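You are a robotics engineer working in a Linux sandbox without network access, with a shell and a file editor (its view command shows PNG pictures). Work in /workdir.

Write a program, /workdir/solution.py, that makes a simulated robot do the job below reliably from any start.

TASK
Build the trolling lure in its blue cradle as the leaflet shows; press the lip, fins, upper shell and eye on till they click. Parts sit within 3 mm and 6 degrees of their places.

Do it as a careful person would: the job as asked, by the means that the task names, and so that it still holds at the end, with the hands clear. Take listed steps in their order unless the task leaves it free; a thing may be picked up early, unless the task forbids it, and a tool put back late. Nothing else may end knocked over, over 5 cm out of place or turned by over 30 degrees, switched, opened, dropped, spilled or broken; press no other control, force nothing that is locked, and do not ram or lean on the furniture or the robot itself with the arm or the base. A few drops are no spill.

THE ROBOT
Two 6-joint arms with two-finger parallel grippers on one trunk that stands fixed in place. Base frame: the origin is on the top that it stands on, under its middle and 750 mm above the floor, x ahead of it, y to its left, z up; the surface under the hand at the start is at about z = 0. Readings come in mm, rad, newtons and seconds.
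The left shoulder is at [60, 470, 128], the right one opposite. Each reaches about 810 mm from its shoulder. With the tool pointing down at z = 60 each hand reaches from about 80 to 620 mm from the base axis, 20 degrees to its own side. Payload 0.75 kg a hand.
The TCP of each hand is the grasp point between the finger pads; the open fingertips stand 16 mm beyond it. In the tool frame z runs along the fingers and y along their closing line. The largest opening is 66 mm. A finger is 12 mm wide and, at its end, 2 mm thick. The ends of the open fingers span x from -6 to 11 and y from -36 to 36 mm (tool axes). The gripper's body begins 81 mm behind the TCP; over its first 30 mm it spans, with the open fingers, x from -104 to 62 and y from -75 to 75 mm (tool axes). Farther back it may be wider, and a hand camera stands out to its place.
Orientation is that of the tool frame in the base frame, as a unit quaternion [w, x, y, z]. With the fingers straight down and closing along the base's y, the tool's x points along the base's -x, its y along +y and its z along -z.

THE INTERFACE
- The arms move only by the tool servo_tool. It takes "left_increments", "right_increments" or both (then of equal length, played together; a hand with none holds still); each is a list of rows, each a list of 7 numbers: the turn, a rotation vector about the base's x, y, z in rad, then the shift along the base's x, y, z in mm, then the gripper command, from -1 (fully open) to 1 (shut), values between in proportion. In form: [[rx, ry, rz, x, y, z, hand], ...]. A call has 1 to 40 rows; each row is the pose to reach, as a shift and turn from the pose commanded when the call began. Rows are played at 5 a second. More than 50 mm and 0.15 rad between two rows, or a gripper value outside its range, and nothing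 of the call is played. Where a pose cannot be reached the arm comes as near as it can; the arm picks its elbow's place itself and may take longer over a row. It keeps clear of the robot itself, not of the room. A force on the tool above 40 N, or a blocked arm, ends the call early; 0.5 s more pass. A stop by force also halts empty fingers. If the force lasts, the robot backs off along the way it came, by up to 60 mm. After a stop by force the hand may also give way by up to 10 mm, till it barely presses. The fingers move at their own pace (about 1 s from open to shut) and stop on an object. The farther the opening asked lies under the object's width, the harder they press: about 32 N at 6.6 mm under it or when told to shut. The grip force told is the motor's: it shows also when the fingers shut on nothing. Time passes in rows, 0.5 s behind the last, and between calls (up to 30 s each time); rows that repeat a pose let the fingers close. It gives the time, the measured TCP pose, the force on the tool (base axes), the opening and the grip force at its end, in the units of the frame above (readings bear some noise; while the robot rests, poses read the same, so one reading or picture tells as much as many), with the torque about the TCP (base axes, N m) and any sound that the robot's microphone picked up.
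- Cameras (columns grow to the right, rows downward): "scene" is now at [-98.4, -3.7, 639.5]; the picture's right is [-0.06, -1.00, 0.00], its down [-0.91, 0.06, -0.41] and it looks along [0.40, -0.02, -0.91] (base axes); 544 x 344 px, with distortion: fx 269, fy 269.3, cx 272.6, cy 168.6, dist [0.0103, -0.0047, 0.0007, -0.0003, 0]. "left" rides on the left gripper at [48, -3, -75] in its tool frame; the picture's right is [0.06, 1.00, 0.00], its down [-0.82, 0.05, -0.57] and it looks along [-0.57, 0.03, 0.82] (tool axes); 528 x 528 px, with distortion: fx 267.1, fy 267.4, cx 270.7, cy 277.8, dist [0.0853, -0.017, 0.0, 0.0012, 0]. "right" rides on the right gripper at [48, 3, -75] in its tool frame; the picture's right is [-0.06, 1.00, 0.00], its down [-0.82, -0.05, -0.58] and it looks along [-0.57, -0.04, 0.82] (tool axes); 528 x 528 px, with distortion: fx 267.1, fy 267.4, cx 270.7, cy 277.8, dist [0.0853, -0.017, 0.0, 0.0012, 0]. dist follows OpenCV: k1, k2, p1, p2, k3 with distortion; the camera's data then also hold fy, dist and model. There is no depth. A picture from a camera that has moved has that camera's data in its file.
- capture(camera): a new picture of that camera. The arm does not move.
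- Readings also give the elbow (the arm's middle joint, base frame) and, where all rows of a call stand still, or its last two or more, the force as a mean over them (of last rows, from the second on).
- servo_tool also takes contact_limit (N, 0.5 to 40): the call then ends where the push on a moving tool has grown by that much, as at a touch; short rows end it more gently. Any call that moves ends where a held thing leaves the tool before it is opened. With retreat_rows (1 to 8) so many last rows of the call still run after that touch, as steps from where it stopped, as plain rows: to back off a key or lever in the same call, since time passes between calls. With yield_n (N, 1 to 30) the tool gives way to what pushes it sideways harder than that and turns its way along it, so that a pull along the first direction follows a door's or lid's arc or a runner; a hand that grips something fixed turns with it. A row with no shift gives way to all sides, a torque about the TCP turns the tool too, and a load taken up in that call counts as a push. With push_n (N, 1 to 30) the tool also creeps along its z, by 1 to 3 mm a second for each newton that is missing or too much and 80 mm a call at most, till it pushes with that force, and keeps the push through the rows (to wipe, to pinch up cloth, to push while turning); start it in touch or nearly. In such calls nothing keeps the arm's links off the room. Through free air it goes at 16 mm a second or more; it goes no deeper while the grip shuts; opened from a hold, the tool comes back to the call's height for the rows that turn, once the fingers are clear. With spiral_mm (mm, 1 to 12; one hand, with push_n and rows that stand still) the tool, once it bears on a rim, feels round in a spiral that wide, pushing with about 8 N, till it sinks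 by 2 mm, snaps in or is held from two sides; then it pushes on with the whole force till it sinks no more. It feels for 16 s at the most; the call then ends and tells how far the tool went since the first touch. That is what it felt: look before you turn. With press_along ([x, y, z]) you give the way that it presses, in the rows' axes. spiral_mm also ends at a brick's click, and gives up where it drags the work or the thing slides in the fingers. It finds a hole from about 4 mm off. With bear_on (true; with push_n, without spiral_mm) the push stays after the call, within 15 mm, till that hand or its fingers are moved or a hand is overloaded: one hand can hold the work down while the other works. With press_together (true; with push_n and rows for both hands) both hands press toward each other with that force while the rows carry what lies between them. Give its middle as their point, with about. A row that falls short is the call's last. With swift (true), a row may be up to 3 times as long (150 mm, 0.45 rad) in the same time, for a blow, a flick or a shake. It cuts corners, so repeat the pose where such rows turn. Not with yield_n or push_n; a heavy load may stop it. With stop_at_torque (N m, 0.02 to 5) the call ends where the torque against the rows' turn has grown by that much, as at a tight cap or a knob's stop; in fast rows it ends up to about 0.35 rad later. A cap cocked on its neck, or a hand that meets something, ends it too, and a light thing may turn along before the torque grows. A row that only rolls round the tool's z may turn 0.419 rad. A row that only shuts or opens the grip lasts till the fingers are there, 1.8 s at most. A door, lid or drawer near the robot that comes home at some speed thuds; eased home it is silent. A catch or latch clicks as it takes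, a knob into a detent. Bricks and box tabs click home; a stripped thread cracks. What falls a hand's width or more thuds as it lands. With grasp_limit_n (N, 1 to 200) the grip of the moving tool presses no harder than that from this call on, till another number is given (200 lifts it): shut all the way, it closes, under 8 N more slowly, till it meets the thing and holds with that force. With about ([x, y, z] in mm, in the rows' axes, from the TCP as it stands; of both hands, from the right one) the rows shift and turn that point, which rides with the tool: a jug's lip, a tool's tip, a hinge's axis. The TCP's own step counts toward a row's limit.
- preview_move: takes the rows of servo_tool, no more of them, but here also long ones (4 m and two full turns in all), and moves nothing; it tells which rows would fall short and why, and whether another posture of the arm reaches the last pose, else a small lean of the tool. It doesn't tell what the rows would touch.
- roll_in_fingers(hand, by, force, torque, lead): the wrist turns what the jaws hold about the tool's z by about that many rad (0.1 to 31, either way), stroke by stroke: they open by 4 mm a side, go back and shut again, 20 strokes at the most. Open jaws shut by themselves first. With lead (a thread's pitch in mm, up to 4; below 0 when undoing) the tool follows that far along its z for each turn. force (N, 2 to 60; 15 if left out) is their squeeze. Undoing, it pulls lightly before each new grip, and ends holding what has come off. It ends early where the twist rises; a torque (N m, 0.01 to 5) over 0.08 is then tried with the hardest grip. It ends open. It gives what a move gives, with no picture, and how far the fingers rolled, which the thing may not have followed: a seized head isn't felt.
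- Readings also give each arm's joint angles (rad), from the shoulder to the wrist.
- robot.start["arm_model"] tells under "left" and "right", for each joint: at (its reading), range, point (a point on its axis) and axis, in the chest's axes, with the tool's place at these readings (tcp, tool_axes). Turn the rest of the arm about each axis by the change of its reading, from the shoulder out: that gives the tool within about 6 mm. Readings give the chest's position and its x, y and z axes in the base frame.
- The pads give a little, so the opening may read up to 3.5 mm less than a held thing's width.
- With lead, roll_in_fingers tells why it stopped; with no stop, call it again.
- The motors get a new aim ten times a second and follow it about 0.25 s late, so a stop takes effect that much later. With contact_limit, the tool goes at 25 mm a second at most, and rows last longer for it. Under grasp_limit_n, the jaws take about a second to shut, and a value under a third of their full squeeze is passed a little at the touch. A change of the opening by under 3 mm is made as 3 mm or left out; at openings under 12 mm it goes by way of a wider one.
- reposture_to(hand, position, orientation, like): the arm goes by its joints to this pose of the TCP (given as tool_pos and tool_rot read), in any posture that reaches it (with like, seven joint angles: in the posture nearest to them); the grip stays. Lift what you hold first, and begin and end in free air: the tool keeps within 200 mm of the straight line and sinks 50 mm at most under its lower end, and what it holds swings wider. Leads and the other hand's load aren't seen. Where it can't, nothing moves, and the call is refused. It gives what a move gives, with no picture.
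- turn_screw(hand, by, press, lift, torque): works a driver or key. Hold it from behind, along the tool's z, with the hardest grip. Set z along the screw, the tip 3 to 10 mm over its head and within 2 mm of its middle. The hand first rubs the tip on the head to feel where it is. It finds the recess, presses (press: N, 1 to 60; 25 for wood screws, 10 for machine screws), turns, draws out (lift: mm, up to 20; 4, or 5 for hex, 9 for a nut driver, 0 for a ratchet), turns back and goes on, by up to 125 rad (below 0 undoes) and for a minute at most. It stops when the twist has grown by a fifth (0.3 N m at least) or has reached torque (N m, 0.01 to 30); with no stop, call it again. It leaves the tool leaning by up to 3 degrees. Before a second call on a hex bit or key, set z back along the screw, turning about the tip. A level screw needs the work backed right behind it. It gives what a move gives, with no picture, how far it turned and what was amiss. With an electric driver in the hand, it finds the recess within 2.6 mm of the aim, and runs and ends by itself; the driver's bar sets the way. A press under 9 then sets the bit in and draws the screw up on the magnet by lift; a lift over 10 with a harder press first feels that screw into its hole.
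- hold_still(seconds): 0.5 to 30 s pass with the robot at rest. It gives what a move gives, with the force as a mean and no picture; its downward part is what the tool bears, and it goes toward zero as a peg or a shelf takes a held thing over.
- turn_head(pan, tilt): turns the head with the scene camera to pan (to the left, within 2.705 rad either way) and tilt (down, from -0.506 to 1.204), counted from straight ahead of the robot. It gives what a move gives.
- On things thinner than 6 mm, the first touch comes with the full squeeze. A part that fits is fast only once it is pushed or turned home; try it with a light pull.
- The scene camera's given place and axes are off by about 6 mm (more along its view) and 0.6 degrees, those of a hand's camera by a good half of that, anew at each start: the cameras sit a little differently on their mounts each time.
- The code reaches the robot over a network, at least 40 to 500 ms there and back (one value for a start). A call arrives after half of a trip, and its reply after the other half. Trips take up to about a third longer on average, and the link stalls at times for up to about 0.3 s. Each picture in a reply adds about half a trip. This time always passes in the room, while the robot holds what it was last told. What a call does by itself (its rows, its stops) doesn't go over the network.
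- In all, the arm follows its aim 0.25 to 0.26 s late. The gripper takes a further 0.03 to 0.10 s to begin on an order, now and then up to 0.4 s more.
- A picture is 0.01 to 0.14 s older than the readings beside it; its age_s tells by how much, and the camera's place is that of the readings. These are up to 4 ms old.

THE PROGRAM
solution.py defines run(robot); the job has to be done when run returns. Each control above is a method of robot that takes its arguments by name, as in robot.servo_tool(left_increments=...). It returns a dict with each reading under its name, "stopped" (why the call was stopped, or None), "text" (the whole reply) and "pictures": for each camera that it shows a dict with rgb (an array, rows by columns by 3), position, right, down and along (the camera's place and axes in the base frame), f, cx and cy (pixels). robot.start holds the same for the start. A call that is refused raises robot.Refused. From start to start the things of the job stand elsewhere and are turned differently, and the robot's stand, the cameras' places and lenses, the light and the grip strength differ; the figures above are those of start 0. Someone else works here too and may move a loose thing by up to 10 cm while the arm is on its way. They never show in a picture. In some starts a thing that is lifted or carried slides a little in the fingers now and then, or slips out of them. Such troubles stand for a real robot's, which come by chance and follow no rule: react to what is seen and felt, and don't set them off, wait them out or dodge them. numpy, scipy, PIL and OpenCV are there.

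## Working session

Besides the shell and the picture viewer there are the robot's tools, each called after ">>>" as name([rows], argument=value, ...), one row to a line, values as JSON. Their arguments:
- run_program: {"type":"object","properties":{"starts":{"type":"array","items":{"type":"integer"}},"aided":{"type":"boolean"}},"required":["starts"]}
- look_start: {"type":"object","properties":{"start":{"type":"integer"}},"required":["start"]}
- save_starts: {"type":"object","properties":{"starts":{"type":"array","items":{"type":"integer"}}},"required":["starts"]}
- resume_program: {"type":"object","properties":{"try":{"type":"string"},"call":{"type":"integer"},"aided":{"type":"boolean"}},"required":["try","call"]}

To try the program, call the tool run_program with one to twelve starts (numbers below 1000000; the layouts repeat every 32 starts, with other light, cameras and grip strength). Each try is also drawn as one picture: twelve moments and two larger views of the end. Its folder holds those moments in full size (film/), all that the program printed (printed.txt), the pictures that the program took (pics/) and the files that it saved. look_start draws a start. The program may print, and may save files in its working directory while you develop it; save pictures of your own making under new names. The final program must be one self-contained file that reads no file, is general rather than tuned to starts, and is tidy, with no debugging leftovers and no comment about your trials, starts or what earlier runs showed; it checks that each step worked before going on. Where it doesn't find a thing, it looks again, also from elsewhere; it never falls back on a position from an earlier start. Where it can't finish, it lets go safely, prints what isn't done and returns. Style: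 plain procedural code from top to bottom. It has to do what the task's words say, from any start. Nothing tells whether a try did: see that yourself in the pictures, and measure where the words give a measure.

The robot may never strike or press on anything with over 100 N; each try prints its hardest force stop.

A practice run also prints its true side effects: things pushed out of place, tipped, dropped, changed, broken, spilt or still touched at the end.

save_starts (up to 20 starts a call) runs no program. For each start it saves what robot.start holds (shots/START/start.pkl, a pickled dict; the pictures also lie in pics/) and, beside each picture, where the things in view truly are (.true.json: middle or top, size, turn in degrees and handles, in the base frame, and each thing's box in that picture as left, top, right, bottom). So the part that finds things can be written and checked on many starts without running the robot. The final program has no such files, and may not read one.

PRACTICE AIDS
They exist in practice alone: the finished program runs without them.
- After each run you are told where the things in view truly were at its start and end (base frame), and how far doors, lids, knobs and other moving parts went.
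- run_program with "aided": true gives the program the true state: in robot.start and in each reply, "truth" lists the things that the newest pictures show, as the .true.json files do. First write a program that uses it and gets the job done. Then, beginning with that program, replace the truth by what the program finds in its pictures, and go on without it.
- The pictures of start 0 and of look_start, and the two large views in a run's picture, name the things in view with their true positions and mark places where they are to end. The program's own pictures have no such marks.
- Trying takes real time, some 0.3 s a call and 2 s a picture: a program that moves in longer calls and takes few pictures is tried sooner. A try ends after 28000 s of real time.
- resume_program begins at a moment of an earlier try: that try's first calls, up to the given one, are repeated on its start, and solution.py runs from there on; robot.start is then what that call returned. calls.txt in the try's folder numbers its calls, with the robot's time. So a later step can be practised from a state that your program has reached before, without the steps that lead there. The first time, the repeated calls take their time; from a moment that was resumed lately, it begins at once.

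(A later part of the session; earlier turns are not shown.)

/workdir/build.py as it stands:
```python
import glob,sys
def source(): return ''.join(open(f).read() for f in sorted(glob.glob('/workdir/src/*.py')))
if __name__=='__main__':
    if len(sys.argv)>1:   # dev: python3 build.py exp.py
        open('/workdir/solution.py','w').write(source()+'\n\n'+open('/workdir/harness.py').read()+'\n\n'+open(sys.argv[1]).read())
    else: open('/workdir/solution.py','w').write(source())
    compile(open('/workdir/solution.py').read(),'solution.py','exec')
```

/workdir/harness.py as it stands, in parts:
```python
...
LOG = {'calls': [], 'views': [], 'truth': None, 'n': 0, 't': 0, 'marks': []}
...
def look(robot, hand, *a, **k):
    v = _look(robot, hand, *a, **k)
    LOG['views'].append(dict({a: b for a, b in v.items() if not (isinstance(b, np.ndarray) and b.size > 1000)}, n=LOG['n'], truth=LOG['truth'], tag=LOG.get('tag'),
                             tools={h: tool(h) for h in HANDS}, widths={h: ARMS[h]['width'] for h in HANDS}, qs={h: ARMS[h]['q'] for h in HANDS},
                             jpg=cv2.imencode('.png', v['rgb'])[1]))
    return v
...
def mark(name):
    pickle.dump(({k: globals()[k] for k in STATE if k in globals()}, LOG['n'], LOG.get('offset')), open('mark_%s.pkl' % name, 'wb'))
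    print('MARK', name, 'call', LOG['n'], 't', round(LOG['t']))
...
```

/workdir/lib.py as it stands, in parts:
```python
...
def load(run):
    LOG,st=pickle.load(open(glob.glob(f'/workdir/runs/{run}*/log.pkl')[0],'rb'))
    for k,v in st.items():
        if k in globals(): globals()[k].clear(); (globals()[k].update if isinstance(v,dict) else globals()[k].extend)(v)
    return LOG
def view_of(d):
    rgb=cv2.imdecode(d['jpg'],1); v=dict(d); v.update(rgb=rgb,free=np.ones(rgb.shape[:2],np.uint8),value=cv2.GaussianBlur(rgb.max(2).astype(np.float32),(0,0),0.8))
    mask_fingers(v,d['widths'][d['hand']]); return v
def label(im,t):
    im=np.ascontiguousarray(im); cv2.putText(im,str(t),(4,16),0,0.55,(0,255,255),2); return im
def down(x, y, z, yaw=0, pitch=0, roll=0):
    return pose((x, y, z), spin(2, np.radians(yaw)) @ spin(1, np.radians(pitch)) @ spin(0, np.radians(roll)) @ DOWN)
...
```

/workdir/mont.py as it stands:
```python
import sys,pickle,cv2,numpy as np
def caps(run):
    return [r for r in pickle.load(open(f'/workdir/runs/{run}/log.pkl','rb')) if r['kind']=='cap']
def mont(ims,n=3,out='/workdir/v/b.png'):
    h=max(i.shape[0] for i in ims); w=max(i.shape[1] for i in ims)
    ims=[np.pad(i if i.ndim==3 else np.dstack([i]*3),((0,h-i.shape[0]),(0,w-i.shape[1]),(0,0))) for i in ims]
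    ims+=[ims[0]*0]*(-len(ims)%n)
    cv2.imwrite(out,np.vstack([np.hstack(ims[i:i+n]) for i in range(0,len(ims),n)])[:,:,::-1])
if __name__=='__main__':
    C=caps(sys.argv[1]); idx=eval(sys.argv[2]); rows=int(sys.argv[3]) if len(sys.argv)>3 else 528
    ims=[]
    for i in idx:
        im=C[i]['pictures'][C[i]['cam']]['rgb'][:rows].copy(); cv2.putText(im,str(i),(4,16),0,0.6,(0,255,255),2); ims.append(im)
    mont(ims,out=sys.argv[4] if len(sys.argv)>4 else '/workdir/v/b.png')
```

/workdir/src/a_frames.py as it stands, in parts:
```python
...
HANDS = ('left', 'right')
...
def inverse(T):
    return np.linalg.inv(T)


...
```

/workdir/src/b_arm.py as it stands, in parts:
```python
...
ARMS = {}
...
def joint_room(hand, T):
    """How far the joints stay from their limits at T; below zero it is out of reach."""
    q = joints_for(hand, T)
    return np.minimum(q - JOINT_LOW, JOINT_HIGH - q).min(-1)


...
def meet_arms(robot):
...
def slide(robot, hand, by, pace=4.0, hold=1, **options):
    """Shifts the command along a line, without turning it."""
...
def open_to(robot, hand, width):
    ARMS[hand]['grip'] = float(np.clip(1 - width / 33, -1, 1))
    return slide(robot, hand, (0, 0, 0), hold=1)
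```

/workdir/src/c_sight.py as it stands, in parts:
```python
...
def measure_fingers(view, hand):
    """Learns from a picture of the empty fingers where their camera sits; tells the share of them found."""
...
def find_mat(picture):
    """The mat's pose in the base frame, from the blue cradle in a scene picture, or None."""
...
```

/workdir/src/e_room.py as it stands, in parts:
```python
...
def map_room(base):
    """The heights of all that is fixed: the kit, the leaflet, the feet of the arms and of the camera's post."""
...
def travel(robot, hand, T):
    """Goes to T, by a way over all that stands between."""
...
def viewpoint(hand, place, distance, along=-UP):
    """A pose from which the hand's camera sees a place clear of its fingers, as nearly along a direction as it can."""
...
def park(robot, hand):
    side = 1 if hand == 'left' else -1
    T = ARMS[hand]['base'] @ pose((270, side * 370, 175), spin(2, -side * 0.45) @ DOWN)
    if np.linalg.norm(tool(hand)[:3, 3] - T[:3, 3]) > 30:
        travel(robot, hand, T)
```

```bash
cd /workdir; cat > exp.py <<'E'
def begin(robot):
    meet_arms(robot)
    M=find_mat(robot.start['pictures']['scene'])
    for h in HANDS: ARMS[h]['base']=inverse(M)
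    map_room(inverse(M))
    for h in HANDS: park(robot,h)
    for h in HANDS:
        sg=1 if h=='left' else -1
        LOG['tag']='cal'
        for i,(x,y,z,yaw,p,r) in enumerate([(-10,190,135,0,0,0),(-30,130,115,-70,0,0),(-40,220,95,60,0,0),(40,150,85,-130,0,0),(-60,200,80,0,20,0)]):
            T=down(x,sg*y-(20 if sg<0 else 0),z,sg*yaw,p,sg*r)
            if joint_room(h,T)<0: continue
            travel(robot,h,T); v=look(robot,h)
        LOG['tag']='survey'
        for x,y in [(-100,30),(70,30),(70,130),(-100,130),(-100,230),(70,230),(70,330),(-100,330)]:
            T=viewpoint(h,(x,sg*y,10),200)
            travel(robot,h,T); v=look(robot,h)
        LOG['tag']='fingers'
        park(robot,h); sh=[measure_fingers(look(robot,h),h)]
        open_to(robot,h,20); slide(robot,h,(0,0,0),hold=2); sh.append(measure_fingers(look(robot,h),h)); open_to(robot,h,66)
        print(h,np.round(sh,2),np.round([v['share'] for v in LOG['views'][-15:]],2))
    LOG['scene']=robot.capture(camera='scene')['pictures']['scene']
    LOG['tag']=None
    mark('cal')
def experiment(robot):
    begin(robot)
E
python3 build.py exp.py
```

```text
(no output)
```

>>> run_program(starts=[32,33,34,39,40,45], aided=true)

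```text
start 32: the program ran to its end; ended at 115 s after 67 calls; force stops 0; side effects: none; picture: runs/016_start32/film.png
truly, at the start (base frame, mm): lower lure shell middle [318.0, 79.0, 24.0], turned -90.0 degrees; lead ballast weight middle [79.0, 189.0, 21.0], turned -161.0 degrees; lead ballast weight middle [77.0, 232.0, 21.0], turned 12.0 degrees; brass ballast weight middle [266.0, 190.0, 20.0], turned 122.0 degrees; brass ballast weight middle [257.0, 248.0, 20.0], turned -20.0 degrees; rattle ball middle [246.0, 99.0, 16.0], turned -28.0 degrees; rattle ball middle [275.0, -48.0, 16.0], turned -9.0 degrees; hook swivel middle [240.0, 38.0, 23.0], turned -90.0 degrees; hook swivel middle [240.0, -24.0, 23.0], turned -90.0 degrees; hook swivel middle [240.0, -86.0, 23.0], turned -90.0 degrees; diving lip middle [205.0, -220.0, 26.0], turned 158.0 degrees; tail fin middle [74.0, -274.0, 12.0], turned 28.0 degrees; back fin middle [239.0, -281.0, 22.0], turned -172.0 degrees; belly fin middle [52.0, -129.0, 4.0], turned 143.0 degrees; upper lure shell middle [318.0, -190.0, 30.0], turned -90.0 degrees; lure eye middle [193.0, -399.0, 7.0], turned 156.0 degrees
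truly, at the end (base frame, mm): lower lure shell middle [318.0, 79.0, 24.0], turned -90.0 degrees; lead ballast weight middle [79.0, 189.0, 21.0], turned -161.0 degrees; lead ballast weight middle [77.0, 232.0, 21.0], turned 12.0 degrees; brass ballast weight middle [266.0, 190.0, 20.0], turned 122.0 degrees; brass ballast weight middle [257.0, 248.0, 20.0], turned -20.0 degrees; rattle ball middle [197.0, 245.0, 16.0], turned 42.0 degrees; rattle ball middle [246.0, 99.0, 16.0], turned -28.0 degrees; hook swivel middle [240.0, 38.0, 23.0], turned -90.0 degrees; diving lip middle [205.0, -220.0, 26.0], turned 158.0 degrees; tail fin middle [74.0, -274.0, 12.0], turned 28.0 degrees; back fin middle [239.0, -281.0, 22.0], turned -172.0 degrees; belly fin middle [52.0, -129.0, 4.0], turned 143.0 degrees; upper lure shell middle [318.0, -190.0, 30.0], turned -90.0 degrees; steel parts dish middle [479.0, 550.0, 21.0], turned 90.0 degrees; lure work board middle [218.0, -50.0, 15.0], turned -90.0 degrees; leaflet middle [488.0, -50.0, 133.0], turned -90.0 degrees
left [0.95 0.9 ] [0.34 0.78 0.87 0.77 0.8  0.73 0.88 0.84 0.73 0.77 0.79 0.74 0.72 0.71 0.69]
right [0.92 0.79] [0.44 0.77 0.85 0.79 0.7  0.75 0.75 0.85 0.75 0.79 0.78 0.78 0.67 0.68 0.66]
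MARK cal call 67 t 115
calls 67 pics 30 sim t 115 real 128 cpu 6

start 33: the program ran to its end; ended at 120 s after 67 calls; force stops 0; side effects: none; picture: runs/016_start33/film.png
truly, at the start (base frame, mm): lower lure shell middle [318.0, 179.0, 24.0], turned -90.0 degrees; lead ballast weight middle [160.0, 295.0, 21.0], turned 25.0 degrees; lead ballast weight middle [357.0, 308.0, 21.0], turned 18.0 degrees; brass ballast weight middle [316.0, 320.0, 20.0], turned -152.0 degrees; brass ballast weight middle [159.0, 238.0, 20.0], turned 2.0 degrees; rattle ball middle [257.0, 349.0, 16.0], turned -132.0 degrees; rattle ball middle [370.0, 185.0, 6.0], turned 178.0 degrees; rattle ball middle [230.0, 191.0, 16.0], turned 136.0 degrees; hook swivel middle [240.0, 138.0, 23.0], turned -90.0 degrees; hook swivel middle [240.0, 76.0, 23.0], turned -90.0 degrees; hook swivel middle [240.0, 14.0, 23.0], turned -90.0 degrees; diving lip middle [208.0, -107.0, 26.0], turned 103.0 degrees; tail fin middle [113.0, -207.0, 24.0], turned -90.0 degrees; back fin middle [202.0, -185.0, 19.0], turned -104.0 degrees; belly fin middle [96.0, -145.0, 14.0], turned 48.0 degrees; upper lure shell middle [318.0, -90.0, 30.0], turned -90.0 degrees
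truly, at the end (base frame, mm): lower lure shell middle [318.0, 179.0, 24.0], turned -90.0 degrees; lead ballast weight middle [160.0, 295.0, 21.0], turned 25.0 degrees; lead ballast weight middle [357.0, 308.0, 21.0], turned 18.0 degrees; brass ballast weight middle [316.0, 320.0, 20.0], turned -152.0 degrees; brass ballast weight middle [159.0, 238.0, 20.0], turned 2.0 degrees; rattle ball middle [257.0, 349.0, 16.0], turned -132.0 degrees; rattle ball middle [230.0, 191.0, 16.0], turned 136.0 degrees; hook swivel middle [240.0, 138.0, 23.0], turned -90.0 degrees; hook swivel middle [240.0, 76.0, 23.0], turned -90.0 degrees; hook swivel middle [240.0, 14.0, 23.0], turned -90.0 degrees; diving lip middle [208.0, -107.0, 26.0], turned 103.0 degrees; tail fin middle [113.0, -207.0, 24.0], turned -90.0 degrees; back fin middle [202.0, -185.0, 19.0], turned -104.0 degrees; belly fin middle [96.0, -145.0, 14.0], turned 48.0 degrees; upper lure shell middle [318.0, -90.0, 30.0], turned -90.0 degrees; lure eye middle [254.0, -234.0, 17.0], turned 26.0 degrees
left [0.93 0.78] [0.82 0.8  0.91 0.8  0.77 0.77 0.82 0.81 0.77 0.8  0.79 0.67 0.73 0.8  0.79]
right [0.95 0.88] [0.84 0.76 0.73 0.76 0.7  0.76 0.83 0.89 0.72 0.76 0.9  0.73 0.76 0.61 0.59]
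MARK cal call 67 t 119
calls 67 pics 30 sim t 119 real 131 cpu 6

start 34: the program ran to its end; ended at 119 s after 67 calls; force stops 0; side effects: none; picture: runs/016_start34/film.png
truly, at the start (base frame, mm): lower lure shell middle [318.0, 129.0, 24.0], turned -90.0 degrees; lead ballast weight middle [86.0, 285.0, 21.0], turned -32.0 degrees; lead ballast weight middle [191.0, 165.0, 21.0], turned 180.0 degrees; brass ballast weight middle [149.0, 322.0, 10.0], turned 98.0 degrees; brass ballast weight middle [131.0, 280.0, 20.0], turned -166.0 degrees; rattle ball middle [266.0, 328.0, 6.0], turned -143.0 degrees; rattle ball middle [268.0, 201.0, 16.0], turned -90.0 degrees; rattle ball middle [212.0, 100.0, 16.0], turned 168.0 degrees; hook swivel middle [240.0, 88.0, 23.0], turned -90.0 degrees; hook swivel middle [240.0, 26.0, 23.0], turned -90.0 degrees; hook swivel middle [240.0, -36.0, 23.0], turned -90.0 degrees; diving lip middle [246.0, -133.0, 31.0], turned -130.0 degrees; tail fin middle [53.0, -229.0, 9.0], turned -10.0 degrees; back fin middle [195.0, -262.0, 24.0], turned -173.0 degrees; belly fin middle [170.0, -158.0, 14.0], turned -79.0 degrees; upper lure shell middle [318.0, -140.0, 30.0], turned -90.0 degrees
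truly, at the end (base frame, mm): lower lure shell middle [318.0, 129.0, 24.0], turned -90.0 degrees; lead ballast weight middle [86.0, 285.0, 21.0], turned -32.0 degrees; lead ballast weight middle [191.0, 165.0, 21.0], turned 180.0 degrees; brass ballast weight middle [149.0, 322.0, 10.0], turned 98.0 degrees; brass ballast weight middle [131.0, 280.0, 20.0], turned -166.0 degrees; rattle ball middle [266.0, 328.0, 6.0], turned -143.0 degrees; rattle ball middle [268.0, 201.0, 16.0], turned -90.0 degrees; hook swivel middle [240.0, 88.0, 23.0], turned -90.0 degrees; hook swivel middle [240.0, 26.0, 23.0], turned -90.0 degrees; diving lip middle [246.0, -133.0, 31.0], turned -130.0 degrees; tail fin middle [53.0, -229.0, 9.0], turned -10.0 degrees; back fin middle [195.0, -262.0, 24.0], turned -173.0 degrees; belly fin middle [170.0, -158.0, 14.0], turned -79.0 degrees; upper lure shell middle [318.0, -140.0, 30.0], turned -90.0 degrees; lure eye middle [263.0, -290.0, 17.0], turned -125.0 degrees; paint box middle [299.0, -690.0, 8.0], turned -175.0 degrees
left [0.92 0.79] [0.82 0.76 0.87 0.82 0.75 0.74 0.85 0.85 0.76 0.79 0.84 0.7  0.74 0.76 0.78]
right [0.93 0.89] [0.77 0.71 0.76 0.71 0.65 0.68 0.75 0.8  0.65 0.74 0.77 0.59 0.52 0.42 0.42]
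MARK cal call 67 t 119
calls 67 pics 30 sim t 119 real 123 cpu 6

start 39: the program ran to its end; ended at 139 s after 67 calls; force stops 0; side effects: none; picture: runs/016_start39/film.png
truly, at the start (base frame, mm): lower lure shell middle [468.0, 179.0, 24.0], turned -90.0 degrees; lead ballast weight middle [233.0, 255.0, 21.0], turned 38.0 degrees; lead ballast weight middle [421.0, 321.0, 21.0], turned 51.0 degrees; brass ballast weight middle [225.0, 100.0, 20.0], turned -31.0 degrees; brass ballast weight middle [532.0, 287.0, 5.0], turned -91.0 degrees; rattle ball middle [470.0, 321.0, 16.0], turned -44.0 degrees; rattle ball middle [391.0, 240.0, 16.0], turned -169.0 degrees; rattle ball middle [389.0, 185.0, 16.0], turned 31.0 degrees; hook swivel middle [390.0, 138.0, 23.0], turned -90.0 degrees; hook swivel middle [390.0, 76.0, 23.0], turned -90.0 degrees; hook swivel middle [390.0, 14.0, 23.0], turned -90.0 degrees; diving lip middle [348.0, -160.0, 26.0], turned 107.0 degrees; tail fin middle [208.0, -22.0, 9.0], turned -9.0 degrees; back fin middle [467.0, -248.0, 14.0], turned 40.0 degrees; belly fin middle [253.0, -210.0, 23.0], turned 104.0 degrees; upper lure shell middle [468.0, -90.0, 30.0], turned -90.0 degrees
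truly, at the end (base frame, mm): lower lure shell middle [468.0, 179.0, 24.0], turned -90.0 degrees; lead ballast weight middle [233.0, 255.0, 21.0], turned 38.0 degrees; lead ballast weight middle [421.0, 321.0, 21.0], turned 51.0 degrees; brass ballast weight middle [225.0, 100.0, 20.0], turned -31.0 degrees; brass ballast weight middle [532.0, 287.0, 5.0], turned -91.0 degrees; rattle ball middle [470.0, 321.0, 16.0], turned -44.0 degrees; hook swivel middle [390.0, 138.0, 23.0], turned -90.0 degrees; hook swivel middle [390.0, 76.0, 23.0], turned -90.0 degrees; hook swivel middle [390.0, 14.0, 23.0], turned -90.0 degrees; diving lip middle [293.0, -194.0, 12.0], turned -156.0 degrees; tail fin middle [208.0, -22.0, 9.0], turned -9.0 degrees; back fin middle [467.0, -248.0, 14.0], turned 40.0 degrees; belly fin middle [253.0, -210.0, 23.0], turned 104.0 degrees; upper lure shell middle [468.0, -90.0, 30.0], turned -90.0 degrees; lure eye middle [359.0, -225.0, 17.0], turned 28.0 degrees; lure cradle middle [296.0, 53.0, 26.0], turned -90.0 degrees
left [0.93 0.66] [0.82 0.78 0.87 0.82 0.71 0.75 0.88 0.89 0.73 0.74 0.86 0.87 0.72 0.69 0.74]
right [0.9  0.87] [0.87 0.76 0.82 0.8  0.73 0.79 0.87 0.85 0.73 0.77 0.88 0.75 0.73 0.49 0.47]
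MARK cal call 67 t 139
calls 67 pics 30 sim t 139 real 137 cpu 6

start 40: the program ran to its end; ended at 145 s after 67 calls; force stops 0; side effects: none; picture: runs/016_start40/film.png
truly, at the start (base frame, mm): lower lure shell middle [418.0, 29.0, 24.0], turned -90.0 degrees; lead ballast weight middle [177.0, -19.0, 21.0], turned 94.0 degrees; lead ballast weight middle [326.0, 151.0, 21.0], turned -52.0 degrees; brass ballast weight middle [151.0, 174.0, 5.0], turned -88.0 degrees; brass ballast weight middle [304.0, 203.0, 20.0], turned 92.0 degrees; rattle ball middle [294.0, 58.0, 16.0], turned -91.0 degrees; rattle ball middle [346.0, 63.0, 16.0], turned -72.0 degrees; rattle ball middle [364.0, 93.0, 16.0], turned 115.0 degrees; hook swivel middle [340.0, -12.0, 23.0], turned -90.0 degrees; hook swivel middle [340.0, -74.0, 23.0], turned -90.0 degrees; hook swivel middle [340.0, -136.0, 23.0], turned -90.0 degrees; diving lip middle [332.0, -220.0, 29.0], turned -94.0 degrees; tail fin middle [213.0, -357.0, 24.0], turned -90.0 degrees; back fin middle [305.0, -399.0, 14.0], turned 62.0 degrees; belly fin middle [220.0, -280.0, 14.0], turned 44.0 degrees; upper lure shell middle [418.0, -240.0, 30.0], turned -90.0 degrees
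truly, at the end (base frame, mm): lower lure shell middle [418.0, 29.0, 24.0], turned -90.0 degrees; lead ballast weight middle [177.0, -19.0, 21.0], turned 94.0 degrees; lead ballast weight middle [326.0, 151.0, 21.0], turned -52.0 degrees; brass ballast weight middle [151.0, 174.0, 5.0], turned -88.0 degrees; brass ballast weight middle [304.0, 203.0, 20.0], turned 92.0 degrees; rattle ball middle [294.0, 58.0, 16.0], turned -91.0 degrees; hook swivel middle [340.0, -12.0, 23.0], turned -90.0 degrees; hook swivel middle [340.0, -74.0, 23.0], turned -90.0 degrees; hook swivel middle [340.0, -136.0, 23.0], turned -90.0 degrees; diving lip middle [332.0, -220.0, 29.0], turned -94.0 degrees; tail fin middle [213.0, -357.0, 24.0], turned -90.0 degrees; back fin middle [305.0, -399.0, 14.0], turned 62.0 degrees; belly fin middle [220.0, -280.0, 14.0], turned 44.0 degrees; upper lure shell middle [418.0, -240.0, 30.0], turned -90.0 degrees; lure eye middle [386.0, -393.0, 17.0], turned -39.0 degrees; lure cradle middle [246.0, -97.0, 26.0], turned -90.0 degrees
left [0.91 0.89] [0.81 0.73 0.91 0.79 0.79 0.75 0.85 0.81 0.8  0.79 0.83 0.74 0.77 0.75 0.76]
right [0.86 0.78] [0.78 0.7  0.72 0.75 0.69 0.72 0.74 0.72 0.71 0.65 0.8  0.79 0.58 0.67 0.68]
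MARK cal call 67 t 144
calls 67 pics 30 sim t 144 real 144 cpu 6

start 45: the program ran to its end; ended at 133 s after 67 calls; force stops 0; side effects: none; picture: runs/016_start45/film.png
truly, at the start (base frame, mm): lower lure shell middle [368.0, 129.0, 24.0], turned -90.0 degrees; lead ballast weight middle [314.0, 237.0, 21.0], turned -151.0 degrees; lead ballast weight middle [270.0, 250.0, 21.0], turned 74.0 degrees; brass ballast weight middle [272.0, 307.0, 20.0], turned -163.0 degrees; brass ballast weight middle [210.0, 319.0, 10.0], turned 164.0 degrees; rattle ball middle [275.0, 131.0, 16.0], turned -91.0 degrees; rattle ball middle [259.0, 44.0, 16.0], turned -151.0 degrees; hook swivel middle [290.0, 88.0, 23.0], turned -90.0 degrees; hook swivel middle [290.0, 26.0, 23.0], turned -90.0 degrees; hook swivel middle [290.0, -36.0, 23.0], turned -90.0 degrees; diving lip middle [278.0, -87.0, 12.0], turned 9.0 degrees; tail fin middle [163.0, -257.0, 24.0], turned -90.0 degrees; back fin middle [238.0, -261.0, 24.0], turned -90.0 degrees; belly fin middle [175.0, -176.0, 14.0], turned -66.0 degrees; upper lure shell middle [368.0, -140.0, 30.0], turned -90.0 degrees; lure eye middle [267.0, -349.0, 7.0], turned -123.0 degrees
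truly, at the end (base frame, mm): lower lure shell middle [368.0, 129.0, 24.0], turned -90.0 degrees; lead ballast weight middle [314.0, 237.0, 21.0], turned -151.0 degrees; lead ballast weight middle [270.0, 250.0, 21.0], turned 74.0 degrees; brass ballast weight middle [272.0, 307.0, 20.0], turned -163.0 degrees; brass ballast weight middle [210.0, 319.0, 10.0], turned 164.0 degrees; rattle ball middle [275.0, 131.0, 16.0], turned -91.0 degrees; hook swivel middle [290.0, 88.0, 23.0], turned -90.0 degrees; hook swivel middle [290.0, 26.0, 23.0], turned -90.0 degrees; diving lip middle [278.0, -87.0, 12.0], turned 9.0 degrees; tail fin middle [163.0, -257.0, 24.0], turned -90.0 degrees; back fin middle [238.0, -261.0, 24.0], turned -90.0 degrees; belly fin middle [175.0, -176.0, 14.0], turned -66.0 degrees; upper lure shell middle [368.0, -140.0, 30.0], turned -90.0 degrees; lure eye middle [267.0, -349.0, 7.0], turned -123.0 degrees; paint box middle [349.0, -690.0, 8.0], turned -175.0 degrees; steel parts dish middle [529.0, 600.0, 21.0], turned 90.0 degrees
left [0.83 0.67] [0.8  0.72 0.9  0.74 0.78 0.79 0.77 0.83 0.77 0.74 0.73 0.57 0.69 0.78 0.81]
right [0.92 0.85] [0.71 0.8  0.53 0.79 0.59 0.76 0.69 0.78 0.67 0.62 0.7  0.56 0.61 0.37 0.43]
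MARK cal call 67 t 132
calls 67 pics 30 sim t 132 real 138 cpu 6
```

```bash
cd /workdir; ls -d runs/016*; for d in runs/016*; do stat -c '%y %n' $d/solution.py $d/log.pkl; done
```

```text
runs/016_start32
runs/016_start33
runs/016_start34
runs/016_start39
runs/016_start40
runs/016_start45
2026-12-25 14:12:08.251015273 +0000 runs/016_start32/solution.py
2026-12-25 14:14:17.981466951 +0000 runs/016_start32/log.pkl
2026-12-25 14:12:07.539276843 +0000 runs/016_start33/solution.py
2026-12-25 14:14:20.157467055 +0000 runs/016_start33/log.pkl
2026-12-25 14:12:34.215138193 +0000 runs/016_start34/solution.py
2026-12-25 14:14:38.589467936 +0000 runs/016_start34/log.pkl
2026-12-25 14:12:29.926349082 +0000 runs/016_start39/solution.py
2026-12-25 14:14:48.717468420 +0000 runs/016_start39/log.pkl
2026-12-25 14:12:05.521305176 +0000 runs/016_start40/solution.py
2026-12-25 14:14:31.273467586 +0000 runs/016_start40/log.pkl
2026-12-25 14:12:07.921129702 +0000 runs/016_start45/solution.py
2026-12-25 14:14:28.669467462 +0000 runs/016_start45/log.pkl
```

```bash
cd /workdir
python3 - <<'E'
from lib import *
L=load('016_start33')
S=[d for d in L['views'] if d['tag']=='survey']
mont([label(view_of(d)['rgb'][:400],i) for i,d in enumerate(S) if i in (0,2,3,4,5,6,10,12,13)],3)
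E
```

```text
(no output)
```

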